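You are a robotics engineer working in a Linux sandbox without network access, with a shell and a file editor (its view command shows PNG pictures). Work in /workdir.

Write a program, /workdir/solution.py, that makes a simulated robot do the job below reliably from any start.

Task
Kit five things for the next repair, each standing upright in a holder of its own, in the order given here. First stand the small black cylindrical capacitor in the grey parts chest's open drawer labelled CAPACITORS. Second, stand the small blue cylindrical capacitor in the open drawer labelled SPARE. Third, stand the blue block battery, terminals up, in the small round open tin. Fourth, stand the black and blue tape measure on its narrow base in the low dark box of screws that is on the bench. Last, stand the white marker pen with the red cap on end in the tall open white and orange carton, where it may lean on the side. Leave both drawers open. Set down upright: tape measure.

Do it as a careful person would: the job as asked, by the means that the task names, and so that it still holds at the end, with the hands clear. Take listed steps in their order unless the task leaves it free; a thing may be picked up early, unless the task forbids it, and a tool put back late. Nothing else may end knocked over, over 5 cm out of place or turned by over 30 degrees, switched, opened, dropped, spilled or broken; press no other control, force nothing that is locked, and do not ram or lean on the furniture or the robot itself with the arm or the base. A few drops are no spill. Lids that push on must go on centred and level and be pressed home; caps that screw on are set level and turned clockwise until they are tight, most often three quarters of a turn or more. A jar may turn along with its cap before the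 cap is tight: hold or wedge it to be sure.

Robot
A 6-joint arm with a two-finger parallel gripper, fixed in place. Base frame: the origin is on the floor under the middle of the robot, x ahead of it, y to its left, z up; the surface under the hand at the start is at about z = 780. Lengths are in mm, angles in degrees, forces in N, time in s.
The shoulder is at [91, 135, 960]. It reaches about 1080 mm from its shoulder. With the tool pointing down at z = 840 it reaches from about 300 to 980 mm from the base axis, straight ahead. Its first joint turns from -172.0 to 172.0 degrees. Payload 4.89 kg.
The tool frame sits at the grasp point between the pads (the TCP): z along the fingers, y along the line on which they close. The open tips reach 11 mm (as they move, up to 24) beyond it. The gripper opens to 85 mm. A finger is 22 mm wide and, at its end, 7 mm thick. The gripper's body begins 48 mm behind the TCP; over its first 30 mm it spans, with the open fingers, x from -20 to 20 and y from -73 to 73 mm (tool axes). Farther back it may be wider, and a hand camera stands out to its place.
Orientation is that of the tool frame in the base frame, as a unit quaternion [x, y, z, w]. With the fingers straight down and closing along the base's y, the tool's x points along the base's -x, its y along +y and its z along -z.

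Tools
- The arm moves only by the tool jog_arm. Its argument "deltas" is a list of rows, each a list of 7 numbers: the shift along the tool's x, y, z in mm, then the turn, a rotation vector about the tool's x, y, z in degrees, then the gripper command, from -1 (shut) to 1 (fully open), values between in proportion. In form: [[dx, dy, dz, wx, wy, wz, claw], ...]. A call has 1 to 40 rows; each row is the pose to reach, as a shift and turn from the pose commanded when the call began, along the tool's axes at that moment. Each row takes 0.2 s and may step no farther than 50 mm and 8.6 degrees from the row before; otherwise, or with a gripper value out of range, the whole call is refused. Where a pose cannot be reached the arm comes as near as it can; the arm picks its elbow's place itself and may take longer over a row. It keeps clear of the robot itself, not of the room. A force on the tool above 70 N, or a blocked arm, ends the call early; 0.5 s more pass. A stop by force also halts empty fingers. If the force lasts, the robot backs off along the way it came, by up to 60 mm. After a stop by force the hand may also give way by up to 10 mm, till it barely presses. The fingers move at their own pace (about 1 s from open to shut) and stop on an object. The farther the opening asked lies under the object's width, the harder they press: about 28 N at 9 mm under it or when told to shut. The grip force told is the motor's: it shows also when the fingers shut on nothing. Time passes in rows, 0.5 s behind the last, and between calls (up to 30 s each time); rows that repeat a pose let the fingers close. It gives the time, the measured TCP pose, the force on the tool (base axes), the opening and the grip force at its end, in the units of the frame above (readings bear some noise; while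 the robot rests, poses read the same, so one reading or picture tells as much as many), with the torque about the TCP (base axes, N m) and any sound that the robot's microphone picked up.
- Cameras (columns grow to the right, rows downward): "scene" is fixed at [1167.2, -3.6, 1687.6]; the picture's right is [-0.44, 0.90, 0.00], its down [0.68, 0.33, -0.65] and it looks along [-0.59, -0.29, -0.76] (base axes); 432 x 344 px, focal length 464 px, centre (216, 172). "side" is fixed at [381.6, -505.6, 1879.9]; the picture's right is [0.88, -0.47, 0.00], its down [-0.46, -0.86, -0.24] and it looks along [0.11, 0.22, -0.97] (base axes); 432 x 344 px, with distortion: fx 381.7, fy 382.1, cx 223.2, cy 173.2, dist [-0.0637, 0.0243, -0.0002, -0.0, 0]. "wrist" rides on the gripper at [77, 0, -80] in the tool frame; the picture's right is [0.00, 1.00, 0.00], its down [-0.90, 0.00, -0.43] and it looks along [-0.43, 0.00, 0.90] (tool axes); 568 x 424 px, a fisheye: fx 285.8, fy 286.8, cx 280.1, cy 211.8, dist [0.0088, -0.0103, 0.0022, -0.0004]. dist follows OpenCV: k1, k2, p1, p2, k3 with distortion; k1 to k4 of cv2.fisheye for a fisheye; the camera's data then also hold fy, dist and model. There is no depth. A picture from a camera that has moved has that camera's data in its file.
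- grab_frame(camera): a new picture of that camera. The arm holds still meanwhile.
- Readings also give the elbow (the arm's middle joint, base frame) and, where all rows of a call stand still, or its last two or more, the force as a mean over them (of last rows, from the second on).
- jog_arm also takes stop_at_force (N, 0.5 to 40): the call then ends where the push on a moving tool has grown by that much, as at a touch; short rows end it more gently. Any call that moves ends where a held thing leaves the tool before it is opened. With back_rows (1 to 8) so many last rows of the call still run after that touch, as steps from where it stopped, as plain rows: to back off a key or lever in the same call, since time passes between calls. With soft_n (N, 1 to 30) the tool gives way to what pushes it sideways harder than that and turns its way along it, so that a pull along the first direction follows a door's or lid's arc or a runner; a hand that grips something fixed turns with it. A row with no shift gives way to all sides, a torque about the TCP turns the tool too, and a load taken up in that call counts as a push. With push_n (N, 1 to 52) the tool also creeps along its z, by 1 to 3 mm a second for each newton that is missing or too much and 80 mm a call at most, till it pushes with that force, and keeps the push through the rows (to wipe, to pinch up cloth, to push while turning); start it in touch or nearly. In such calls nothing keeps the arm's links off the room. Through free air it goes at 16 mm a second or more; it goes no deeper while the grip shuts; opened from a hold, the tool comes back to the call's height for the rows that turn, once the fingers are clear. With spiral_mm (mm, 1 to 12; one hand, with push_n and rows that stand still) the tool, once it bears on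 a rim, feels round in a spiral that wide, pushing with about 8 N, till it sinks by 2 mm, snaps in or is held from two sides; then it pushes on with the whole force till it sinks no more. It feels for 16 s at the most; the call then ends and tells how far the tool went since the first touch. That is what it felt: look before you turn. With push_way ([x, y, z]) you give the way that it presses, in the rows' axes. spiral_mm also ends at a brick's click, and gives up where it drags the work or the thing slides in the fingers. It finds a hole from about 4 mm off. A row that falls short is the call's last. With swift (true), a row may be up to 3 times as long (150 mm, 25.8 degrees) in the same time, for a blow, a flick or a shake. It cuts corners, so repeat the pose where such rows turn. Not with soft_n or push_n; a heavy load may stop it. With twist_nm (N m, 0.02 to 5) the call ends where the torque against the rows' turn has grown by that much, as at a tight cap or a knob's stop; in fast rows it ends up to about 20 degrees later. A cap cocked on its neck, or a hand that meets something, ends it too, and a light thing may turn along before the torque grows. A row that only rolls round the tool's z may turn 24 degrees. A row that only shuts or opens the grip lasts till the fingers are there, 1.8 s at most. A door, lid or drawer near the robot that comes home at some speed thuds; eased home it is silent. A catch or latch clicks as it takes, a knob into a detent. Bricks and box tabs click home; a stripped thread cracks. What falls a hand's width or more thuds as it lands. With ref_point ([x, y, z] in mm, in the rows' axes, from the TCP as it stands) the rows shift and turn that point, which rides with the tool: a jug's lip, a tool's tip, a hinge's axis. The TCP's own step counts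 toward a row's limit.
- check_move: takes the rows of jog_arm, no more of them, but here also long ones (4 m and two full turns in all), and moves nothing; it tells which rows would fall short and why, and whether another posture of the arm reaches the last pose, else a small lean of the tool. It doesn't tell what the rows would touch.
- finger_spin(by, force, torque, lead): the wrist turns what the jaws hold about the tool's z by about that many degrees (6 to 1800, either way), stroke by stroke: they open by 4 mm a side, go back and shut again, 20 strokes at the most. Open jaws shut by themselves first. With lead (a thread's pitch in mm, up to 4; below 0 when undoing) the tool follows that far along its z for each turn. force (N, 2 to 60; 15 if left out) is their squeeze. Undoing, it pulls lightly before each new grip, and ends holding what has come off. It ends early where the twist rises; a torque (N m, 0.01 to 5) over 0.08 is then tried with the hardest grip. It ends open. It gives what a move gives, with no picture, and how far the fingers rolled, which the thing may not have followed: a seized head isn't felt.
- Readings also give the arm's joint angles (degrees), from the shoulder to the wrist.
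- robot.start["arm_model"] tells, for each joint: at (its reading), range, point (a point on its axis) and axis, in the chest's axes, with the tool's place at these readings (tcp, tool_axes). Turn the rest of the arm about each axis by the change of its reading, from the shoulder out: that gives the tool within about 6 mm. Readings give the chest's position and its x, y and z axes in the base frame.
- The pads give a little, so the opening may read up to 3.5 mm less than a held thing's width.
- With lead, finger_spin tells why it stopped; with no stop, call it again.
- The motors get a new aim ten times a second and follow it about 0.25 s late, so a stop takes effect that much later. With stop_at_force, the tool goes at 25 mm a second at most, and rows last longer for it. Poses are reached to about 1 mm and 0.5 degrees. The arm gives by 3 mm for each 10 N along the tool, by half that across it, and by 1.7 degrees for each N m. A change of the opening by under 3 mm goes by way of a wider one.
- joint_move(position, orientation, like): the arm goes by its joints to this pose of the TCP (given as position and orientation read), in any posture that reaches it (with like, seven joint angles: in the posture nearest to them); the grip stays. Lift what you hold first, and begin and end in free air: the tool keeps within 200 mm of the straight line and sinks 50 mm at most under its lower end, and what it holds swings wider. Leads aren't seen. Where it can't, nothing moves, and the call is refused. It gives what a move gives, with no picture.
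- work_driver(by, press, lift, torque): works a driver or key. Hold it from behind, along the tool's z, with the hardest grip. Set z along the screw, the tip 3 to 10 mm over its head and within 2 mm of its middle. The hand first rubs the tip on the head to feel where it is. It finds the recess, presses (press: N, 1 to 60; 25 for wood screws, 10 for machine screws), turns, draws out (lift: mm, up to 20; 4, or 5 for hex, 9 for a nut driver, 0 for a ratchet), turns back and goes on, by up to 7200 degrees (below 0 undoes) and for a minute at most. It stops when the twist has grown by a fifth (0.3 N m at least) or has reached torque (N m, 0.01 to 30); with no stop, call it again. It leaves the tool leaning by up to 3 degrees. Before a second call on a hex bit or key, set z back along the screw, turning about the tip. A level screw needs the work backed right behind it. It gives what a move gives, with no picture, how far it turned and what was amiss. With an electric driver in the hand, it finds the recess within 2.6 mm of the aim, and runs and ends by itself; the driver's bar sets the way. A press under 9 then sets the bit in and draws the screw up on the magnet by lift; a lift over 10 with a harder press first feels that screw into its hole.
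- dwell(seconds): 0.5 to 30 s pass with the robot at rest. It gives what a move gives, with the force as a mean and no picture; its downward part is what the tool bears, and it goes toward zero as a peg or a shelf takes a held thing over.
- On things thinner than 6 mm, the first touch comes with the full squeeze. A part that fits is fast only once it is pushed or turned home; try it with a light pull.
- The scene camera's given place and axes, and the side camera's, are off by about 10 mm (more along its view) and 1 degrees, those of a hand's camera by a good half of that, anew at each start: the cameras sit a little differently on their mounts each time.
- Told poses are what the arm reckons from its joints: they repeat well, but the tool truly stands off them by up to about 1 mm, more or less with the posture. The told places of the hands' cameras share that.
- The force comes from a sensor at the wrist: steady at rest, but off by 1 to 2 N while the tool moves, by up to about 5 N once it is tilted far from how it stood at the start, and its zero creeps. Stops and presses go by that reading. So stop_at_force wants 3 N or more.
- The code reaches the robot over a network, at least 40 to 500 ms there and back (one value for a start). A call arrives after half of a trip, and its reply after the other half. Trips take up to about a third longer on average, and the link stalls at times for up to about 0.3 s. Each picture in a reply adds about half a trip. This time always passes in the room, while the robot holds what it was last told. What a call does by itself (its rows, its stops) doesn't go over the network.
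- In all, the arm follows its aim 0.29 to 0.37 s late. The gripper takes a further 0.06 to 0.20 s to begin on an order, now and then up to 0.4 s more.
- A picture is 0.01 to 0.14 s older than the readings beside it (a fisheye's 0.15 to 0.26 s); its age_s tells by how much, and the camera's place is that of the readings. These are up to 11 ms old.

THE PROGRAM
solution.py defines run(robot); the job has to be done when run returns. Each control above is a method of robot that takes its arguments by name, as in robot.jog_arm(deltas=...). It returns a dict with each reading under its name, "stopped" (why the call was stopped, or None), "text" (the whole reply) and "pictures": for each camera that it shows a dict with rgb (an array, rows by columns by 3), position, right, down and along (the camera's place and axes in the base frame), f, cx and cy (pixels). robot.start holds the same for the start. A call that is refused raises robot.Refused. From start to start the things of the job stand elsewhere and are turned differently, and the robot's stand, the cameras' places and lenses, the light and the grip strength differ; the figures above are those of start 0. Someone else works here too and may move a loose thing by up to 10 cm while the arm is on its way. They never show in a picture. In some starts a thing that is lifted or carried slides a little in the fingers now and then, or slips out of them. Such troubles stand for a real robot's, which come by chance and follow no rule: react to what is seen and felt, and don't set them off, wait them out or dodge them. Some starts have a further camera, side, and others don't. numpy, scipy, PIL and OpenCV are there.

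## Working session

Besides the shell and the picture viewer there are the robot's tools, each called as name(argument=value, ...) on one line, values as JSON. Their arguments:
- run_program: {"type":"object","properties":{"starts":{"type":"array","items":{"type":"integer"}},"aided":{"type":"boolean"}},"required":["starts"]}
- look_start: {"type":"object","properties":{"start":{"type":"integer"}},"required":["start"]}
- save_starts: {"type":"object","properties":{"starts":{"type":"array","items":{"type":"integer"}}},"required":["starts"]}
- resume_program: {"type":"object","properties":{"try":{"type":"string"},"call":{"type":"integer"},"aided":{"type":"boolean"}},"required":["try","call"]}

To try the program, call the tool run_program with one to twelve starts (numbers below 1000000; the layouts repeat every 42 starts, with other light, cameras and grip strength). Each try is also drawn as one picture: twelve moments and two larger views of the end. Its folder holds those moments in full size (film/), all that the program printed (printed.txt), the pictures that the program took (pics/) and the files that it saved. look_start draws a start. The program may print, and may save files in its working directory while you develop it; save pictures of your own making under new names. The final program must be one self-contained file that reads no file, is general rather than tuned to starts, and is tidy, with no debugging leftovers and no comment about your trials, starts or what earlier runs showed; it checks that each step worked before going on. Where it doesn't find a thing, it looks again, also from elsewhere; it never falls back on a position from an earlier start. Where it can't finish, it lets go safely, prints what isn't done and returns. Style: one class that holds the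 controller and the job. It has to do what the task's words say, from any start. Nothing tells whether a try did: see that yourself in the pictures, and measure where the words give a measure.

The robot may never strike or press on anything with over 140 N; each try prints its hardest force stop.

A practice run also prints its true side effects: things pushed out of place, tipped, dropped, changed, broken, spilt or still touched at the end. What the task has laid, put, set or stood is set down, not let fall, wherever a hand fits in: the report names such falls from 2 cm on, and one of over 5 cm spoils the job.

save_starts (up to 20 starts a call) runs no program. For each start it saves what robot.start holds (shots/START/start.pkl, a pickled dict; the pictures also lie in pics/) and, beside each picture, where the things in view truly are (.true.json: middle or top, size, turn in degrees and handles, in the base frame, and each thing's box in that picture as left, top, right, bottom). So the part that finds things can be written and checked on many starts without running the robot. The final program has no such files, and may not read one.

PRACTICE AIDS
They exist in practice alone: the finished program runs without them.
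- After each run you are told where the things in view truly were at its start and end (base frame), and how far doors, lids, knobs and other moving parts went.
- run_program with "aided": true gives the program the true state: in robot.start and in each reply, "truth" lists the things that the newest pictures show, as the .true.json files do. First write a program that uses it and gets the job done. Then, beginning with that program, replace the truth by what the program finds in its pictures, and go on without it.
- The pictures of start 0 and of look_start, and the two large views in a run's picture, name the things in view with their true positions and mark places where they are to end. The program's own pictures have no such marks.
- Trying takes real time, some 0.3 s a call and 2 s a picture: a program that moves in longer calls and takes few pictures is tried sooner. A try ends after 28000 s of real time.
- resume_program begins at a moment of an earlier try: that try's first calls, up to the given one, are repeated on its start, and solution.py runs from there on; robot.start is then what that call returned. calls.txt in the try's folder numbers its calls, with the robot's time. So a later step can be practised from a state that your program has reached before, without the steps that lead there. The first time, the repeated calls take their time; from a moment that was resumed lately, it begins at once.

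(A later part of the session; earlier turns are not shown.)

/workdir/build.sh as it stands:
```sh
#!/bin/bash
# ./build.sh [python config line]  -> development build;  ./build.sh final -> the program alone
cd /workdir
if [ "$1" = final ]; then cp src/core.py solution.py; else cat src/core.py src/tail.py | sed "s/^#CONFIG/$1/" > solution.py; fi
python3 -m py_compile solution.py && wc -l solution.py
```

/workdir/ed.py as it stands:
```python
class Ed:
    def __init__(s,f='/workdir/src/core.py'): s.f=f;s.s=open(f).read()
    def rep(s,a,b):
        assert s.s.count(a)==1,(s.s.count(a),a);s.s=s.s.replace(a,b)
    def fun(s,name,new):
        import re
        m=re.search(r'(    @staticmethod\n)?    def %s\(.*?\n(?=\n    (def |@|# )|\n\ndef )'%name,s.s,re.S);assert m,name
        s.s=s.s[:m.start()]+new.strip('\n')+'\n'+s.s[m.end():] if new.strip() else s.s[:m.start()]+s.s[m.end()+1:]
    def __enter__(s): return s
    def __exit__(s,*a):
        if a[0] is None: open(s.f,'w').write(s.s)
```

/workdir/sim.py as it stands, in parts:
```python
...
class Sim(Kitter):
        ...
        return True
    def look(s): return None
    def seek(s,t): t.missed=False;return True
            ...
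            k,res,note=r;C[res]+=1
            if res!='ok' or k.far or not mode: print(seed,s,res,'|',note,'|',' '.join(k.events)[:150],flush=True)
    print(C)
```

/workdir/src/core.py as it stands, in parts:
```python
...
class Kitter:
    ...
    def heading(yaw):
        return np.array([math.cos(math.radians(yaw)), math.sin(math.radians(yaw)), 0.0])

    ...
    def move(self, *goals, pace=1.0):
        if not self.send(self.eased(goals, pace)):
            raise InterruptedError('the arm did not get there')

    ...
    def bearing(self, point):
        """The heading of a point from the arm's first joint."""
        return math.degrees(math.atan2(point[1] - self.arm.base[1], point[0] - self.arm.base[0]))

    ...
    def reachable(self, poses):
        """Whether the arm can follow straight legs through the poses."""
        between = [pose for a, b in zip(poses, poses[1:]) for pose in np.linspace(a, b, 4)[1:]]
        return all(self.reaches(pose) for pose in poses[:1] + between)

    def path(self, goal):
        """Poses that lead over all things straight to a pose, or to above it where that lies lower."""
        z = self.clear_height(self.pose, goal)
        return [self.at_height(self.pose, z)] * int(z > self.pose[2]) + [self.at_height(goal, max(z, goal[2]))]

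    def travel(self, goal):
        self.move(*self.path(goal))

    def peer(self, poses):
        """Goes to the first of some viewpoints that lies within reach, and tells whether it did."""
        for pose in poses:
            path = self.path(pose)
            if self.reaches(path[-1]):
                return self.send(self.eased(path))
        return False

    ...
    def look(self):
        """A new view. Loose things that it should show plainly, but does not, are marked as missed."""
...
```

```bash
cd /workdir && for s in 157 169; do echo == $s; grep -v '^$' runs/029_start$s/printed.txt | grep -E "Trying|PICK|LOWER|AFTER|pick creep.*stopped|pick set_grip|Stopped|hear" | cut -c1-200; done
```

```text
== 157
PICK battery up [ 537.4 -279.4  836.8  -82.7    0.   -18. ] 37.5 gap 61.9
    t74.5 pick set_grip [ 537.1 -279.1  837.1  -82.6    0.   -18.1] off [-0.1 -0.1  0.3] F [-0.2, -0.2, 2.9] w 19.6  
LOWER battery [ 392.6 -332.   833.9  -90.     0.   -18. ]
AFTER [('battery', [406.0, -332.0, 804.0], 0), ('tin', [276.0, -387.0, 799.0], 0)]
PICK battery up [ 410.1 -331.7  834.4  -90.1    0.     0. ] 37.5 gap 64.6
    t113.5 pick set_grip [ 405.7 -331.7  834.   -90.2   -0.2   -0.1] off [ 0.   0.  -0.1] F [-0.4, 0.2, 0.6] w 17.6  
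Trying again: the battery slipped out of the fingers.
PICK battery side [ 352.4 -334.3  807.     2.     0.     0. ] 46.0 gap 30.6
    t178.0 pick set_grip [ 351.3 -334.5  807.3    0.4   -0.1   -0. ] off [-0.  -0.  -0.1] F [0.2, -0.6, 1.6] w 26.4  
LOWER battery [ 409.7 -331.7  807.3    0.     0.     0. ]
AFTER [('battery', [408.0, -332.0, 789.0], 90), ('tin', [276.0, -387.0, 799.0], 0)]
PICK battery side [ 396.3 -331.6  805.5 -180.1  -52.     0. ] 46.0 gap 14.2
    t219.6 pick set_grip [ 396.1 -332.   805.3 -179.9  -51.9   -0.1] off [-0.  -0.  -0.1] F [-0.4, 0.9, 2.3] w 26.4  
LOWER battery [ 426.5 -331.6  816.5 -180.    38.     0. ]
AFTER [('battery', [410.0, -332.0, 804.0], 0), ('tin', [276.0, -387.0, 799.0], 0)]
PICK battery up [ 410.2 -332.4  834.4  -88.     0.     0. ] 37.5 gap 64.1
    t275.6 pick set_grip [ 410.  -332.   834.1  -90.8    0.1   -0. ] off [-0.   0.  -0.1] F [-0.1, 0.1, 0.5] w 17.6  
LOWER battery [ 276.5 -387.   836.6  -86.     0.     0. ]
AFTER [('battery', [277.0, -387.0, 806.0], 0), ('tin', [277.0, -387.0, 799.0], 0)]
PICK tape measure up [ 620.5 -189.8  847.   -48.9    0.   -18. ] 52.0 gap 77.2
    t331.0 pick set_grip [ 621.  -189.5  847.9  -47.5    0.   -17.8] off [-0.3 -0.4  0.7] F [-1.8, 0.3, 3.9] w 37.2  
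    t332.8 pick set_grip [ 621.1 -189.3  847.4  -47.5    0.   -18. ] off [ 0.2  0.3 -0.6] F [-0.6, 0.2, 0.3] w 52.4  
Trying again: the fingers did not close on the tape measure.
PICK tape measure up [ 624.9 -185.8  844.6  -47.6    0.     0. ] 52.0 gap 99.0
    t369.1 pick set_grip [ 624.1 -186.3  844.8  -49.1   -0.    -0.1] off [-0.  -0.1  0.1] F [-1.1, 1.0, 0.5] w 32.0  
Trying again: the tape measure slipped out of the fingers.
PICK tape measure up [ 468.3 -248.2  844.6   23.4    0.     0. ] 52.0 gap 10.7
    t413.8 pick set_grip [ 467.8 -249.1  844.1   22.7   -0.4   -0.1] off [ 0.  -0.1 -0.2] F [-0.6, 0.0, 0.6] w 32.0  
LOWER tape measure [ 400.1 -187.4  846.6   28.1    0.     0. ]
AFTER [('tape me', [401.0, -187.0, 816.0], 1), ('screw b', [401.0, -186.0, 806.0], 0)]
PICK marker side [779.7 156.7 809.8 -62.5   0.  -18. ] 38.0 gap 57.9
    t470.2 pick set_grip [780.4 157.4 810.1 -62.4   0.3 -18.2] off [0. 0. 0.] F [-0.6, 0.0, 0.9] w 0.0  
    t472.2 pick set_grip [780.4 157.4 810.1 -62.4   0.3 -18.2] off [0.1 0.  0. ] F [-0.6, -0.2, 1.0] w 38.0  
Trying again: the fingers did not close on the marker.
PICK marker side [867.6 124.9 808.  -65.7 -38.    0. ] 38.0 gap 22.7
Trying again: the arm did not get there.
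PICK marker side [868.1 125.  808.  -65.7 -38.    0. ] 38.0 gap 22.4
Trying again: the arm did not get there.
PICK marker side [868.3 124.8 808.  -65.7 -38.    0. ] 38.0 gap 22.2
    t548.1 pick set_grip [868.  125.6 808.2 -65.4 -38.   -0. ] off [0.  0.  0.1] F [-1.6, -0.2, -1.3] w 16.8  
LOWER marker [637.9  45.5 913.9 -77.6  52.    0. ]
AFTER [('marker', [643.0, 26.0, 850.0], 90), ('carton', [642.0, 25.0, 839.0], 0)]
== 169
PICK battery up [ 288.7 -242.7  836.8  -21.5    0.   -18. ] 37.5 gap 68.4
    t79.3 pick set_grip [ 290.1 -242.5  836.7  -15.5   -0.1  -17.9] off [ 0.1  0.1 -0. ] F [-0.4, -0.2, 0.9] w 19.8  
LOWER battery [ 246.2 -387.6  833.5  -30.     0.   -18. ]
AFTER [('battery', [250.0, -381.0, 804.0], 0), ('tin', [380.0, -349.0, 799.0], 0)]
PICK battery up [ 254.9 -372.5  834.4  -29.9    0.     0. ] 37.5 gap 60.3
Trying again: the battery is not where it was.
PICK battery up [ 249.8 -380.1  834.4  -25.7    0.     0. ] 37.5 gap 67.6
    t143.7 pick set_grip [ 250.1 -380.1  834.9  -30.    -0.1    0.1] off [ 0.5 -0.   0.1] F [-0.7, 0.2, 0.7] w 17.6  
LOWER battery [ 380.2 -348.5  837.4  -25.5    0.     0. ]
AFTER [('battery', [380.0, -349.0, 806.0], 0), ('tin', [379.0, -349.0, 799.0], 0)]
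PICK tape measure up [719.7   9.2 847.   -4.2   0.   18. ] 52.0 gap 64.8
    t203.5 pick set_grip [721.6   8.8 847.7  -5.4   0.   17.9] off [0.1 0.1 0.5] F [-1.1, 1.7, 2.8] w 37.1  
    t205.4 pick set_grip [721.6   9.  847.5  -5.4   0.   17.8] off [-0.   0.1 -0.2] F [-0.6, 0.3, 0.7] w 52.5  
Trying again: the fingers did not close on the tape measure.
PICK tape measure up [720.1   4.  844.6  -5.3   0.    0. ] 52.0 gap 39.2
    t243.9 pick set_grip [720.5   4.5 844.3  -4.4   0.2   0.1] off [-0.2 -0.  -0.1] F [-0.2, 0.1, 1.0] w 32.0  
    t252.8 move move [ 578.8 -147.   998.1  -45.4   -0.1    0.1] off [48.2 66.6  1.8] F [-0.5, -1.3, 0.3] w 0.0 stopped in row 30: the held thing left the tool; t ['heard: thud']
Trying again: the tape measure slipped out of the fingers.
PICK tape measure side [ 568.4 -150.3  808.5 -131.6    0.     0. ] 85 gap 18.9
Trying again: the tape measure is not where it was.
PICK tape measure side [ 567.6 -150.9  808.5   41.9    0.     0. ] 85 gap 17.0
    t463.8 pick set_grip [ 568.4 -150.5  808.9   48.4   -0.1   -0.1] off [-0.1 -0.2  0.3] F [-1.2, 1.0, 2.5] w 72.0  
LOWER tape measure [568.5 -64.1 808.9   0.    0.    0. ]
AFTER [('tape me', [566.0, -64.0, 796.0], 90), ('screw b', [531.0, -215.0, 806.0], 0)]
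PICK tape measure side [ 563.5  -64.1  800.8 -179.9  -52.     0. ] 85 gap 13.3
    t511.0 pick set_grip [ 559.2  -64.   800.6 -178.3  -52.    -0. ] off [0.  0.  0.1] F [-1.2, 1.6, -2.1] w 71.7  
LOWER tape measure [ 572.7  -61.8  818.6 -150.    38.     0. ]
AFTER [('tape me', [569.0, -64.0, 813.0], 1), ('screw b', [531.0, -215.0, 806.0], 0)]
PICK tape measure up [568.3 -63.1 844.6 -56.4   0.    0. ] 52.0 gap 43.8
    t573.1 pick set_grip [569.2 -63.8 844.7 -59.5   0.1  -0.1] off [0.  0.1 0.1] F [-1.5, 0.6, 0.3] w 32.0  
LOWER tape measure [ 530.3 -214.7  847.2  -44.4    0.     0. ]
AFTER [('tape me', [531.0, -215.0, 816.0], 1), ('screw b', [531.0, -215.0, 806.0], 0)]
PICK marker side [731.1 154.6 809.8   0.8   0.  -18. ] 38.0 gap 144.9
    t636.9 pick set_grip [732.6 155.1 810.1   0.9  -0.  -17.9] off [0.  0.1 0.1] F [-0.8, 0.5, -0.5] w 16.6  
LOWER marker [887.2 235.9 809.4  30.    0.  -18. ]
AFTER [('marker', [883.0, 240.0, 789.0], 0), ('carton', [685.0, -142.0, 839.0], 0)]
PICK marker side [ 825.1  211.2  807.  -150.1  -45.     0. ] 38.0 gap 173.3
    t683.2 pick set_grip [ 826.   209.4  807.2 -150.   -45.1   -0.3] off [-0.1 -0.   0.1] F [-1.3, 1.5, -1.6] w 16.6  
LOWER marker [ 699.9 -128.6  915.9 -135.2   45.     0. ]
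AFTER [('marker', [686.0, -145.0, 850.0], 90), ('carton', [685.0, -142.0, 839.0], 0)]
```

```bash
cd /workdir && grep -v '^$' runs/029_start157/printed.txt | awk '/did not close on the marker/{c++} c>=1' | grep -vE "PIC |WATCH|SEE|BEST" | cut -c1-260 | head -34; grep -n -i "short\|near as" runs/029_start157/calls.txt | head -5; grep -v '^$' runs/029_start169/printed.txt | awk '/tape measure slipped/{c++} c>=1' | grep -vE "PIC |WATCH|peer" | cut -c1-200 | head -34
```

```text
Trying again: the fingers did not close on the marker.
    t474.3 stow creep [780.3 157.4 839.9 -62.4   0.3 -18.2] off [-0.1  0.  -0.2] F [-0.7, -0.3, 0.2] w 38.0  
    t478.3 look_round peer [793.9 210.1 953.3 -97.5   5.7   0.1] off [ 0.4  0.1 -0.1] F [-0.7, -0.2, 0.5] w 85.2  
    t482.9 look_round peer [737.  162.7 953.2  -2.6   5.5  -0. ] off [-0.  -0.  -0.1] F [-0.8, -0.2, 0.6] w 85.2  
    t487.6 look_round peer [789.3 110.4 953.   92.4   5.6   0. ] off [ 0.1 -0.2 -0.4] F [-1.0, -0.3, 0.1] w 85.2  
SOUGHT marker side [841.3 183.3 780.  114.3] 0.91 ERR [-1.7 -0.7] -0.7 tilt 54 [843.0, 184.0, 788.0]
PICK marker side [867.6 124.9 808.  -65.7 -38.    0. ] 38.0 gap 22.7
    t493.4 move move [840.4 120.2 950.5 -16.3 -24.   -0.4] off [-27.2  -4.7   0.1] F [-0.8, -0.2, -0.8] w 38.4  
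Trying again: the arm did not get there.
    t494.8 stow creep [838.2 120.1 959.3 -16.2 -23.9  -0.5] off [ -2.2  -0.1 -21.2] F [-0.7, -0.3, -1.4] w 38.4  
    t498.9 look_round peer [847.3 233.  953.4 -96.8   5.5  -0.1] off [0.1 0.1 0.1] F [-0.4, 0.1, 0.7] w 84.8  
    t503.4 look_round peer [791.4 184.7 953.5  -1.8   5.5   0. ] off [ 0.1 -0.1  0.2] F [-0.6, -0.1, 0.4] w 84.8  
    t508.0 look_round peer [844.2 133.5 953.5  93.2   5.5   0. ] off [0.2 0.1 0.1] F [-0.9, 0.0, 0.0] w 84.8  
SOUGHT marker side [841.8 183.4 780.  114.3] 0.89 ERR [-1.2 -0.6] -0.7 tilt 54 [843.0, 184.0, 788.0]
PICK marker side [868.1 125.  808.  -65.7 -38.    0. ] 38.0 gap 22.4
    t513.3 move move [856.5 128.8 952.4   5.7 -18.1   0. ] off [-11.6   3.8   2. ] F [-0.5, -0.2, 0.1] w 38.4  
Trying again: the arm did not get there.
    t514.7 stow creep [854.1 128.4 960.7   5.7 -18.1   0. ] off [ -2.4  -0.4 -21.7] F [-0.7, 0.1, -0.5] w 38.4  
    t519.0 look_round peer [844.9 133.5 953.4  93.1   5.5   0.2] off [0.4 0.1 0. ] F [-0.8, -0.4, 0.2] w 85.2  
    t523.5 look_round peer [791.7 185.  953.5  -1.7   5.6   0. ] off [-0.1  0.1  0.1] F [-0.8, -0.1, 0.6] w 85.2  
    t528.0 look_round peer [847.6 233.1 953.6 -96.7   5.6  -0. ] off [-0.1  0.   0.3] F [-0.8, 0.0, 0.2] w 85.2  
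SOUGHT marker side [841.9 183.2 780.  114.3] 0.91 ERR [-1.1 -0.8] -0.7 tilt 54 [843.0, 184.0, 788.0]
PICK marker side [868.3 124.8 808.  -65.7 -38.    0. ] 38.0 gap 22.2
    t532.7 move move [868.2 124.5 950.5 -65.8 -38.   -0. ] off [-0.1 -0.4  0. ] F [-1.5, -0.1, -1.5] w 38.0  
  CONFIRM marker True 1.00 by [-0.6  0.4  0. ] ERR [-1.7 -0.4] -0.7 tilt 54
    t535.0 move move [867.7 125.1 950.4 -65.8 -38.   -0. ] off [ 0.  -0.1 -0. ] F [-1.6, -0.1, -1.6] w 38.0  
    t539.6 pick creep [867.4 125.  857.8 -65.8 -38.   -0. ] off [-0.3 -0.1 -0.3] F [-1.4, -0.4, -1.4] w 38.0  
    t541.1 move move [867.2 125.  857.7 -65.9 -38.   -0. ] off [-0.2 -0.1 -0. ] F [-1.3, -0.4, -1.5] w 38.0  
  CONFIRM marker True 0.97 by [0.2 0.1 0.2] ERR [-1.5 -0.3] -0.5 tilt 54
    t543.2 move move [868.  125.4 857.8 -65.5 -38.   -0. ] off [0.2 0.1 0. ] F [-1.2, -0.2, -1.2] w 38.0  
    t546.1 pick creep [868.  125.5 808.1 -65.5 -38.   -0. ] off [0.  0.1 0.1] F [-1.4, -0.1, -1.7] w 38.0  
    t548.1 pick set_grip [868.  125.6 808.2 -65.4 -38.   -0. ] off [0.  0.  0.1] F [-1.6, -0.2, -1.3] w 16.8  
    t550.2 move move [868.  125.6 833.1 -65.4 -38.   -0. ] off [ 0.   0.  -0.1] F [-1.4, -0.5, -2.2] w 16.8  
    t560.3 move move [ 637.5   44.6 1063.5  -79.6   51.9    0. ] off [0.1 0.1 0.1] F [-0.1, 1.7, 2.7] w 16.8  
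Trying again: the tape measure slipped out of the fingers.
    t254.9 stow creep [ 579.2 -146.3 1027.8  -45.4   -0.1    0.1] off [ 0.4  0.7 -0.3] F [-0.3, -0.3, 0.0] w 0.0  
  SEE tape measure 3 side [ 568. -149.  227.] 0.65 | up [ 575. -144.  -45.] 0.56 | side [ 577. -158.  -40.] 0.54
  BEST tape measure side [ 568. -149.  227.] 0.65 old 0.00
  SEE tape measure 10 side [ 568. -150.  228.] 0.68 | side [ 562. -466.   63.] 0.54 | side [ 558. -473.  237.] 0.53
  SEE tape measure 10 side [ 568. -150.  228.] 0.68 | up [ 577. -140.  -46.] 0.52 | up [ 552. -168.  -38.] 0.51
  BEST tape measure side [ 568. -150.  228.] 0.68 old 0.00
  SEE tape measure 3 side [ 568. -150.  228.] 0.66 | side [ 579. -143.   45.] 0.58 | up [ 575. -145.  -44.] 0.57
  BEST tape measure side [ 568. -150.  228.] 0.66 old 0.00
  SEE tape measure 3 side [ 568. -150.  228.] 0.69 | side [ 566. -146.  131.] 0.66 | up [ 558. -141.   53.] 0.60
  BEST tape measure side [ 568. -150.  228.] 0.69 old 0.00
SOUGHT tape measure side [ 568.4 -150.3  780.   228.4] 0.69 ERR [0.4 0.7] 90.4 tilt 67 [568.0, -151.0, 808.0]
PICK tape measure side [ 568.4 -150.3  808.5 -131.6    0.     0. ] 85 gap 18.9
    t348.3 move move [ 568.5 -150.4  938.8 -131.5    0.    -0.1] off [ 0.1 -0.1  0.2] F [-0.7, -0.1, 0.0] w 85.1  
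  SEE tape measure 1 up [ 577. -139.  138.] 0.80 | side [ 565. -152.  228.] 0.68 | side [ 549. -168.  219.] 0.59
  BEST tape measure up [ 577. -139.  138.] 0.80 old 0.00
  CONFIRM tape measure True 0.69 by [-3.  -1.4  0. ] ERR [-2.6 -0.6] 90.4 tilt 67
    t351.2 move move [ 565.3 -152.   938.9 -131.8    0.    -0.1] off [-0.1 -0.3  0. ] F [-0.3, 0.4, 0.1] w 85.1  
    t355.5 pick creep [ 565.2 -152.   858.4 -131.9    0.    -0. ] off [-0.1 -0.  -0. ] F [-0.5, 0.3, 0.5] w 85.1  
    t357.0 move move [ 565.2 -152.   858.5 -131.9    0.    -0.1] off [ 0. -0.  0.] F [-0.6, 0.5, 0.3] w 85.1  
  SEE tape measure 1 up [ 576. -142.  -42.] 0.71 | side [ 563. -154.  -41.] 0.55 | up [ 543. -167.  -41.] 0.47
  BEST tape measure up [ 576. -142.  -42.] 0.71 old 0.00
  CONFIRM tape measure False 0.51 by [0. 0. 0.] ERR [-2.6 -0.6] 90.4 tilt 67
Trying again: the tape measure is not where it was.
    t360.5 stow creep [ 565.  -151.8  888.2 -131.9    0.    -0.1] off [-0.1  0.1 -0.2] F [-0.8, 0.3, -0.5] w 85.1  
  SEE tape measure 3 side [ 568. -149.  228.] 0.66 | side [ 580. -142.   45.] 0.59 | side [ 562. -162.  240.] 0.55
  BEST tape measure side [ 568. -149.  228.] 0.66 old 0.00
  SEE tape measure 10 side [ 568. -150.  228.] 0.69 | up [ 577. -140.  -46.] 0.54 | up [ 543. -463.   60.] 0.54
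  SEE tape measure 10 side [ 568. -151.  229.] 0.69 | up [ 577. -140.  -46.] 0.54 | up [ 549. -148.   51.] 0.52
  BEST tape measure side [ 568. -151.  229.] 0.69 old 0.00
  SEE tape measure 3 side [ 568. -150.  227.] 0.67 | side [ 579. -143.   44.] 0.59 | up [ 574. -145.  -44.] 0.55
  BEST tape measure side [ 568. -150.  227.] 0.67 old 0.00
  SEE tape measure 3 side [ 568. -151.  222.] 0.71 | side [ 566. -145.  129.] 0.64 | up [ 558. -141.   52.] 0.60
  BEST tape measure side [ 568. -151.  222.] 0.71 old 0.00
```

```bash
cd /workdir && python3 - <<'E'
from ed import Ed
with Ed() as e:
    e.rep("""        leans = [(tilt, 0) for tilt in (0, -15, 15, -30, 30)] + [(0, roll) for roll in (-12, 12, -18, 18)]
""","""        leans = ((0, 0), (-15, 0), (15, 0), (-30, 0), (30, 0), (0, -12), (0, 12))
""")
    e.rep("abs(tilt) / 6 + abs(roll) + 4 * bool(along))","abs(tilt) / 6 + 2.5 * abs(roll) + 4 * bool(along))")
    e.fun('travel','''    def travel(self, goal):
        """Goes to a pose or to above it, turning nearer the base first if the straight way is out of reach."""
        if not self.reachable([self.pose] + self.path(goal)):
            self.peer([goal - np.r_[120 * self.heading(self.bearing(goal)), 0, 0, 0]])
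        self.move(*self.path(goal))
''')
E
grep -n -A8 "def travel" src/core.py
python3 - <<'E'
s=open('/workdir/sim.py').read()
if 'VIA' not in s:
    s=s.replace("    def look(s): return None","    def peer(s,p): s.events.append('VIA');return super().peer(p)\n    def look(s): return None")
    s=s.replace("if res!='ok' or k.far or not mode","if res!='ok' or k.far or 'VIA' in k.events")
    open('/workdir/sim.py','w').write(s)
E
(timeout 560 python3 sim.py - 0-1 > v/s0.txt 2>&1 &  timeout 560 python3 sim2.py 36,17,39,13,22 > v/s1.txt 2>&1; wait); cat v/s0.txt v/s1.txt; ./build.sh "ROLL, ONLY = 12, ['marker']"
```

```text
333:    def travel(self, goal):
334-        """Goes to a pose or to above it, turning nearer the base first if the straight way is out of reach."""
335-        if not self.reachable([self.pose] + self.path(goal)):
336-            self.peer([goal - np.r_[120 * self.heading(self.bearing(goal)), 0, 0, 0]])
337-        self.move(*self.path(goal))
338-
339-    def peer(self, poses):
340-        """Goes to the first of some viewpoints that lies within reach, and tells whether it did."""
341-        for pose in poses:
0 21 ok | min gap 27 | blac/up/5 blue/up/5 batt/up/0 tape/up/0 mark/side/-45 VIA
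Counter({'ok': 40})
36 marker -60 ok r 544 d 23 mark/side/0 VIA FAR:travel/pick FAR:pick/pick mark/side/-45
36 marker -30 ok r 544 d 11 mark/side/0r-12 mark/side/-45 VIA
36 marker 0 ok r 544 d -24 mark/side/0r-12 mark/side/-45 VIA
36 marker 30 ok r 544 d -74 mark/side/0r-12 mark/side/-45
17 marker 0 ok r 867 d -18 mark/side/0 VIA FAR:travel/pick FAR:pick/pick mark/side/-45 VIA
39 marker -60 ok r 735 d -2 mark/side/-38 VIA FAR:travel/pick FAR:pick/pick
Counter({'ok': 73})
1377 solution.py
```

run_program(starts=[157,162,156,161], aided=true)

```text
start 157: the program ran to its end; ended at 222 s after 96 calls; force stops 0; side effects: none; picture: runs/030_start157/film.png
truly, at the start (base frame, mm): capacitor middle [284.0, -247.0, 798.0], turned 135.0 degrees; capacitors drawer top [693.0, -537.0, 900.0], turned -135.0 degrees; capacitor middle [218.0, -303.0, 798.0], turned -4.0 degrees; spare drawer top [558.0, -672.0, 900.0], turned -135.0 degrees; block battery middle [545.0, -278.0, 804.0], turned 95.0 degrees; small tin middle [276.0, -387.0, 799.0], turned 101.0 degrees; tape measure middle [626.0, -184.0, 813.0], turned -49.0 degrees; box of wood screws middle [400.0, -185.0, 806.0], turned 29.0 degrees; marker pen middle [788.0, 162.0, 789.0], turned 118.0 degrees; light bulb box middle [642.0, 25.0, 839.0], turned -170.0 degrees; wooden stand middle [1811.0, 661.0, 415.0], turned -76.0 degrees; paint brush middle [402.0, -536.0, 787.0], turned -47.0 degrees
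truly, at the end (base frame, mm): capacitor middle [284.0, -247.0, 798.0], turned 135.0 degrees; capacitors drawer top [693.0, -537.0, 900.0], turned -135.0 degrees; capacitor middle [218.0, -303.0, 798.0], turned -4.0 degrees; spare drawer top [558.0, -672.0, 900.0], turned -135.0 degrees; block battery middle [545.0, -278.0, 804.0], turned 95.0 degrees; small tin middle [276.0, -387.0, 799.0], turned 101.0 degrees; tape measure middle [626.0, -184.0, 813.0], turned -49.0 degrees; box of wood screws middle [400.0, -185.0, 806.0], turned 29.0 degrees; marker pen middle [643.0, 28.0, 850.0], turned 105.0 degrees; light bulb box middle [642.0, 25.0, 839.0], turned -170.0 degrees; wooden stand middle [1811.0, 661.0, 415.0], turned -76.0 degrees; paint brush middle [402.0, -536.0, 787.0], turned -47.0 degrees
truly, parts that move: air heat knob turns from 0 (shut) to 270 (open) degrees: 0 at the start, 0 to 0 on the way, 0 at the end; air flow knob turns from 0 (shut) to 270 (open) degrees: 135 at the start, 135 to 135 on the way, 135 at the end; iron heat knob turns from 0 (shut) to 270 (open) degrees: 0 at the start, 0 to 0 on the way, 0 at the end; air switch turns from -12 (shut) to 12 (open) degrees: -12 at the start, -12 to -12 on the way, -12 at the end; alcohol spray bottle trigger turns from 0 (shut) to 20 (open) degrees: -0 at the start, -0 to -0 on the way, -0 at the end; right bench drawer slides from 0 (shut) to 300 (open) mm: 0 at the start, 0 to 0 on the way, 0 at the end; capacitors drawer slides from 0 (shut) to 105 (open) mm: 105 at the start, 105 to 105 on the way, 105 at the end; spare drawer slides from 0 (shut) to 105 (open) mm: 105 at the start, 105 to 105 on the way, 105 at the end

























































































































































































































































































































































































































































































































































































































































































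








































































































































































































































































































































































































































































































































































































































































































































































































































































































































































































































































































































































































































































































































































































































































































































































































































































































































































































































































































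.

start 162: the program ran to its end; ended at 163 s after 78 calls; force stops 0; side effects: none; picture: runs/030_start162/film.png
truly, at the start (base frame, mm): capacitor middle [607.0, -134.0, 798.0], turned 124.0 degrees; capacitors drawer top [764.0, -537.0, 900.0], turned -135.0 degrees; capacitor middle [368.0, -293.0, 798.0], turned -94.0 degrees; spare drawer top [629.0, -672.0, 900.0], turned -135.0 degrees; block battery middle [507.0, -98.0, 804.0], turned 169.0 degrees; small tin middle [424.0, -161.0, 799.0], turned -18.0 degrees; tape measure middle [702.0, -205.0, 813.0], turned 3.0 degrees; box of wood screws middle [544.0, -383.0, 806.0], turned -157.0 degrees; marker pen middle [876.0, 183.0, 789.0], turned -81.0 degrees; light bulb box middle [479.0, -258.0, 839.0], turned -118.0 degrees; wooden stand middle [1882.0, 661.0, 415.0], turned -76.0 degrees
truly, at the end (base frame, mm): capacitor middle [607.0, -134.0, 798.0], turned 124.0 degrees; capacitors drawer top [764.0, -537.0, 900.0], turned -135.0 degrees; capacitor middle [368.0, -293.0, 798.0], turned -94.0 degrees; spare drawer top [629.0, -672.0, 900.0], turned -135.0 degrees; block battery middle [507.0, -98.0, 804.0], turned 169.0 degrees; small tin middle [424.0, -161.0, 799.0], turned -18.0 degrees; tape measure middle [702.0, -205.0, 813.0], turned 3.0 degrees; box of wood screws middle [544.0, -383.0, 806.0], turned -157.0 degrees; marker pen middle [476.0, -258.0, 850.0], turned -114.0 degrees; light bulb box middle [479.0, -258.0, 839.0], turned -117.0 degrees; wooden stand middle [1882.0, 661.0, 415.0], turned -76.0 degrees
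truly, parts that move: air heat knob turns from 0 (shut) to 270 (open) degrees: 0 at the start, 0 to 0 on the way, 0 at the end; air flow knob turns from 0 (shut) to 270 (open) degrees: 135 at the start, 135 to 135 on the way, 135 at the end; iron heat knob turns from 0 (shut) to 270 (open) degrees: 0 at the start, 0 to 0 on the way, 0 at the end; alcohol spray bottle trigger turns from 0 (shut) to 20 (open) degrees: -0 at the start, -0 to -0 on the way, -0 at the end; right bench drawer slides from 0 (shut) to 300 (open) mm: 0 at the start, 0 to 0 on the way, 0 at the end; capacitors drawer slides from 0 (shut) to 105 (open) mm: 105 at the start, 105 to 105 on the way, 105 at the end; spare drawer slides from 0 (shut) to 105 (open) mm: 105 at the start, 105 to 105 on the way, 105 at the end; cells drawer slides from 0 (shut) to 105 (open) mm: 0 at the start, 0 to 0 on the way, 0 at the end























































































































































































































































































































































































































































































































































































































































































































































































































































































































































































































































































































































































































































































































































































































































































































































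










































































































































































































































































































































































































































































































































































































































































































































































































































































































































































































































.

start 156: the program ran to its end; ended at 168 s after 78 calls; force stops 0; side effects: none; picture: runs/030_start156/film.png
truly, at the start (base frame, mm): capacitor middle [390.0, -213.0, 798.0], turned -85.0 degrees; capacitors drawer top [658.0, -572.0, 900.0], turned -135.0 degrees; capacitor middle [369.0, -157.0, 798.0], turned -20.0 degrees; spare drawer top [523.0, -707.0, 900.0], turned -135.0 degrees; block battery middle [547.0, -55.0, 804.0], turned 30.0 degrees; small tin middle [349.0, -291.0, 799.0], turned 48.0 degrees; tape measure middle [478.0, -158.0, 813.0], turned -46.0 degrees; box of wood screws middle [233.0, -320.0, 806.0], turned -124.0 degrees; marker pen middle [764.0, 89.0, 789.0], turned -125.0 degrees; light bulb box middle [658.0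, -71.0, 839.0], turned 141.0 degrees; wooden stand middle [1775.0, 626.0, 415.0], turned -76.0 degrees
truly, at the end (base frame, mm): capacitor middle [390.0, -213.0, 798.0], turned -85.0 degrees; capacitors drawer top [658.0, -572.0, 900.0], turned -135.0 degrees; capacitor middle [369.0, -157.0, 798.0], turned -20.0 degrees; spare drawer top [523.0, -707.0, 900.0], turned -135.0 degrees; block battery middle [547.0, -55.0, 804.0], turned 30.0 degrees; small tin middle [349.0, -291.0, 799.0], turned 48.0 degrees; tape measure middle [478.0, -158.0, 813.0], turned -46.0 degrees; box of wood screws middle [233.0, -320.0, 806.0], turned -124.0 degrees; marker pen middle [657.0, -72.0, 850.0], turned -121.0 degrees; light bulb box middle [658.0, -71.0, 839.0], turned 141.0 degrees; wooden stand middle [1775.0, 626.0, 415.0], turned -76.0 degrees
truly, parts that move: air heat knob turns from 0 (shut) to 270 (open) degrees: 0 at the start, 0 to 0 on the way, 0 at the end; air flow knob turns from 0 (shut) to 270 (open) degrees: 135 at the start, 135 to 135 on the way, 135 at the end; iron heat knob turns from 0 (shut) to 270 (open) degrees: 0 at the start, 0 to 0 on the way, 0 at the end; alcohol spray bottle trigger turns from 0 (shut) to 20 (open) degrees: -0 at the start, -0 to -0 on the way, -0 at the end; right bench drawer slides from 0 (shut) to 300 (open) mm: 0 at the start, 0 to 0 on the way, 0 at the end; capacitors drawer slides from 0 (shut) to 105 (open) mm: 105 at the start, 105 to 105 on the way, 105 at the end; spare drawer slides from 0 (shut) to 105 (open) mm: 105 at the start, 105 to 105 on the way, 105 at the end; cells drawer slides from 0 (shut) to 105 (open) mm: 0 at the start, 0 to 0 on the way, 0 at the end


























































































































































































































































































































































































































































































































































































































































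







































































































































































































































































































































































































































































































































































































































































































































































































































































































































































































































































































































































































































































































































































































































































































































































































































































































































































































































































































































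.

start 161: the program ran to its end; ended at 169 s after 78 calls; force stops 0; side effects: none; picture: runs/030_start161/film.png
truly, at the start (base frame, mm): capacitor middle [242.0, -348.0, 798.0], turned 13.0 degrees; capacitors drawer top [729.0, -572.0, 900.0], turned -135.0 degrees; capacitor middle [374.0, -490.0, 798.0], turned -72.0 degrees; spare drawer top [594.0, -707.0, 900.0], turned -135.0 degrees; block battery middle [651.0, -123.0, 804.0], turned -58.0 degrees; small tin middle [395.0, -341.0, 799.0], turned -160.0 degrees; tape measure middle [556.0, -63.0, 813.0], turned -76.0 degrees; box of wood screws middle [581.0, -300.0, 806.0], turned 23.0 degrees; marker pen middle [853.0, -29.0, 789.0], turned 137.0 degrees; light bulb box middle [624.0, 6.0, 839.0], turned -132.0 degrees; wooden stand middle [1846.0, 626.0, 415.0], turned -76.0 degrees
truly, at the end (base frame, mm): capacitor middle [242.0, -348.0, 798.0], turned 13.0 degrees; capacitors drawer top [729.0, -572.0, 900.0], turned -135.0 degrees; capacitor middle [374.0, -490.0, 798.0], turned -72.0 degrees; spare drawer top [594.0, -707.0, 900.0], turned -135.0 degrees; block battery middle [651.0, -123.0, 804.0], turned -58.0 degrees; small tin middle [395.0, -341.0, 799.0], turned -160.0 degrees; tape measure middle [556.0, -63.0, 813.0], turned -76.0 degrees; box of wood screws middle [581.0, -300.0, 806.0], turned 23.0 degrees; marker pen middle [618.0, 12.0, 850.0], turned 145.0 degrees; light bulb box middle [624.0, 6.0, 839.0], turned -132.0 degrees; wooden stand middle [1846.0, 626.0, 415.0], turned -76.0 degrees
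truly, parts that move: air heat knob turns from 0 (shut) to 270 (open) degrees: 0 at the start, 0 to 0 on the way, 0 at the end; air flow knob turns from 0 (shut) to 270 (open) degrees: 135 at the start, 135 to 135 on the way, 135 at the end; air switch turns from -12 (shut) to 12 (open) degrees: -12 at the start, -12 to -12 on the way, -12 at the end; iron heat knob turns from 0 (shut) to 270 (open) degrees: 0 at the start, 0 to 0 on the way, 0 at the end; alcohol spray bottle trigger turns from 0 (shut) to 20 (open) degrees: -0 at the start, -0 to -0 on the way, -0 at the end; right bench drawer slides from 0 (shut) to 300 (open) mm: 0 at the start, 0 to 0 on the way, 0 at the end; capacitors drawer slides from 0 (shut) to 105 (open) mm: 105 at the start, 105 to 105 on the way, 105 at the end; spare drawer slides from 0 (shut) to 105 (open) mm: 105 at the start, 105 to 105 on the way, 105 at the end












































































































































































































































































































































































































































































































































































































































































































































































































































































































































































































































































































































































































































































































































































































































































































































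





















































































































































































































































































































































































































































































































































































































































































































































































































































































































































































































































.
```

```bash
cd /workdir && for s in runs/030_start*; do echo == $s; grep -v '^$' $s/printed.txt | grep -E "Trying|PICK|AFTER|pick creep.*stopped|pick set_grip|Stopped|hear|travel peer" | cut -c1-200; done
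```

```text
== runs/030_start156
PICK marker side [ 758.7   91.1  809.3 -125.1    0.   -12. ] 38.0 gap 101.4
    t77.9 pick set_grip [ 759.2   90.5  809.1 -125.     0.1  -12.2] off [ 0.1 -0.1 -0.1] F [0.1, 0.1, -0.1] w 16.8  
AFTER [('marker', [807.0, 165.0, 789.0], 0), ('carton', [658.0, -71.0, 839.0], 0)]
PICK marker side [ 775.8  107.   808.  -120.2  -38.     0. ] 38.0 gap 36.5
    t115.3 pick set_grip [ 774.1  109.9  807.9 -120.6  -38.     0.5] off [-0.   0.1 -0.1] F [0.1, -2.0, -0.5] w 20.4  
AFTER [('marker', [657.0, -72.0, 850.0], 90), ('carton', [658.0, -71.0, 839.0], 0)]
== runs/030_start157
PICK marker side [782.3 158.2 809.3 -62.5   0.  -12. ] 38.0 gap 67.8
    t80.0 pick set_grip [782.7 158.6 809.5 -62.4   0.1 -12. ] off [-0.   0.1  0.1] F [-0.3, 0.0, 0.9] w 16.8  
AFTER [('marker', [870.0, 225.0, 789.0], 0), ('carton', [642.0, 25.0, 839.0], 0)]
PICK marker side [838.1 282.4 807.  120.2 -45.    0. ] 38.0 gap 237.6
    t107.2 travel peer [725.2 241.6 953.5 120.1 -45.    0. ] off [-0.1  0.1  0. ] F [0.2, 1.3, 2.5] w 37.6  
    t124.7 pick set_grip [835.5 282.1 807.1 120.4 -45.1  -0.3] off [-0.   0.1 -0. ] F [0.2, 1.4, 2.8] w 20.4  
Trying again: the marker slipped out of the fingers.
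PICK marker side [834.2 282.8 807.  120.1 -45.    0. ] 38.0 gap 236.0
    t150.2 travel peer [721.3 241.5 950.8 120.1 -44.9   0. ] off [-0.3 -0.2  0.4] F [0.1, 1.6, 2.9] w 38.4  
    t167.9 pick set_grip [834.1 282.8 807.  120.6 -45.3   0.1] off [ 0.  -0.  -0.1] F [0.1, 1.6, 2.9] w 20.4  
AFTER [('marker', [643.0, 28.0, 850.0], 90), ('carton', [642.0, 25.0, 839.0], 0)]
== runs/030_start161
PICK marker side [849.3 -34.8 809.3 -43.8   0.  -12. ] 38.0 gap 78.5
    t76.5 pick set_grip [850.  -34.5 809.5 -43.2   0.1 -11.8] off [ 0.6 -0.2  0. ] F [0.3, 0.6, 0.5] w 16.8  
AFTER [('marker', [849.0, 144.0, 789.0], 0), ('carton', [624.0, 6.0, 839.0], 0)]
PICK marker side [792.6 176.8 807.  149.9 -45.    0. ] 38.0 gap 130.8
    t117.7 pick set_grip [790.6 175.2 806.9 150.1 -44.9   0.2] off [-0.2  0.1 -0. ] F [0.0, 1.7, 3.9] w 20.4  
AFTER [('marker', [618.0, 12.0, 850.0], 90), ('carton', [624.0, 6.0, 839.0], 0)]
== runs/030_start162
PICK marker side [870.6 180.4 809.3 -82.    0.  -12. ] 38.0 gap 255.7
    t74.5 pick set_grip [871.5 181.7 809.3 -81.5  -0.  -11.9] off [ 0.1  0.1 -0. ] F [-0.2, -0.2, 0.9] w 16.6  
AFTER [('marker', [787.0, 82.0, 789.0], 0), ('carton', [479.0, -258.0, 839.0], 0)]
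PICK marker side [789.   14.5 807.  -90.  -45.    0. ] 38.0 gap 68.4
    t111.6 pick set_grip [786.5  15.2 806.9 -89.8 -44.8  -0.1] off [-0.1 -0.  -0. ] F [-2.3, 1.1, 0.7] w 20.5  
AFTER [('marker', [476.0, -258.0, 850.0], 90), ('carton', [479.0, -258.0, 839.0], 0)]
```

```bash
cd /workdir && diff src/core_025.py src/core.py; awk 'length>120' src/core.py; cp src/core.py src/core_030.py; ./build.sh final; grep -nE "truth|open\(|pickle|Dev|CONFIG" solution.py; python3 -m pyflakes solution.py 2>&1 | head; ls runs | sed 's/.*_start//' | sort -nu | tr '\n' ' '
```

```text
333a334,336
>         """Goes to a pose or to above it, turning nearer the base first if the straight way is out of reach."""
>         if not self.reachable([self.pose] + self.path(goal)):
>             self.peer([goal - np.r_[120 * self.heading(self.bearing(goal)), 0, 0, 0]])
880c883
<         for aim, yaw, tilt, span, cost in self.leaning_ways(thing) if leaning else self.top_ways(thing, plain):
---
>         for aim, yaw, lean, span, cost in self.leaning_ways(thing) if leaning else self.top_ways(thing, plain):
883c886
<                 option = Record(aim=aim, turn=yaw - thing.place[3], tilt=tilt, width=span, leaning=leaning,
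---
>                 option = Record(aim=aim, turn=yaw - thing.place[3], lean=np.array(lean), width=span, leaning=leaning,
891c894
<         """Aim, heading, tilt, span and cost of the grasps from which a quarter turn raises a lying thing."""
---
>         """Aim, heading, tilt and roll, span and cost of the grasps from which a quarter turn raises a lying thing."""
898c901
<                 yield [end * along, 0, 2 + 11 * math.sin(math.radians(-tilt))], yaw, tilt, width, cost
---
>                 yield [end * along, 0, 2 + 11 * math.sin(math.radians(-tilt))], yaw, (tilt, 0), width, cost
901c904
<         """Aim, heading, tilt, span and cost of the grasps from above."""
---
>         """Aim, heading, tilt and roll, span and cost of the grasps from above."""
907c910,911
<         for tilt in (0, -15, 15, -30, 30) if plain else [self.drawer_tilt(thing)]:
---
>         leans = ((0, 0), (-15, 0), (15, 0), (-30, 0), (30, 0), (0, -12), (0, 12))
>         for tilt, roll in leans if plain else [(self.drawer_tilt(thing), 0)]:
911c915,916
<                     yield [along, 0, depth + abs(tilt) / 5], yaw, tilt, span, abs(tilt) / 6 + 4 * bool(along)
---
>                     yield ([along, 0, depth + math.hypot(tilt, roll) / 5], yaw, (tilt, roll), span,
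>                            abs(tilt) / 6 + 2.5 * abs(roll) + 4 * bool(along))
915c920
<         pose = np.r_[self.world(grasp.aim, thing.place), thing.place[3] + grasp.turn, grasp.tilt, 0]
---
>         pose = np.r_[self.world(grasp.aim, thing.place), thing.place[3] + grasp.turn, grasp.lean]
962c967,970
<         """A thing as the load of the hand at a pose: its underside, its foot and points on it, in the tool frame."""
---
>         """A thing as the load of the hand at a pose: its underside, its foot and points on it, in the tool frame.
> 
>         tries: how often it may fail to go in before it is put down and taken anew.
>         """
970c978
<                       cloud=np.unique(points[2:], axis=0), misses=0)
---
>                       cloud=np.unique(points[2:], axis=0), tries=3)
977c985
<         pose = np.r_[spot[:3], yaw, load.grasp.tilt + 90 * raised, 0]
---
>         pose = np.r_[spot[:3], yaw, load.grasp.lean + [90 * raised, 0]]
985c993
<         costs = 0
---
>         costs, turn = 0, min(2 * np.abs(goal - self.pose)[3:].sum(), 100)
990c998
<             costs = costs + weight * np.linalg.norm(stops - point, axis=1) * (0.12 + risk.mean(1)) + 100 * risk[:, 0]
---
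>             costs = costs + weight * np.linalg.norm(stops - point, axis=1) * (0.12 + risk.mean(1)) + turn * risk[:, 0]
1004c1012
<             load.misses += 1
---
>             load.tries -= 1
1075c1083
<                     load.misses += 1
---
>                     load.tries = 0
1140c1148
<                 elif self.load.misses > 2:
---
>                 elif self.load.tries < 1:
1191 solution.py
python3.13: No module named pyflakes
0 1 2 3 4 5 6 7 8 9 10 11 12 13 14 15 16 17 18 19 20 21 22 23 24 25 26 27 28 29 30 31 32 33 34 35 36 37 38 39 42 53 55 61 64 70 100 101 102 103 104 105 106 107 126 127 128 129 130 131 132 133 134 135 136 137 138 139 140 141 142 143 144 145 146 147 148 149 150 151 152 153 154 155 156 157 158 159 160 161 162 163 164 165 168 169 
```

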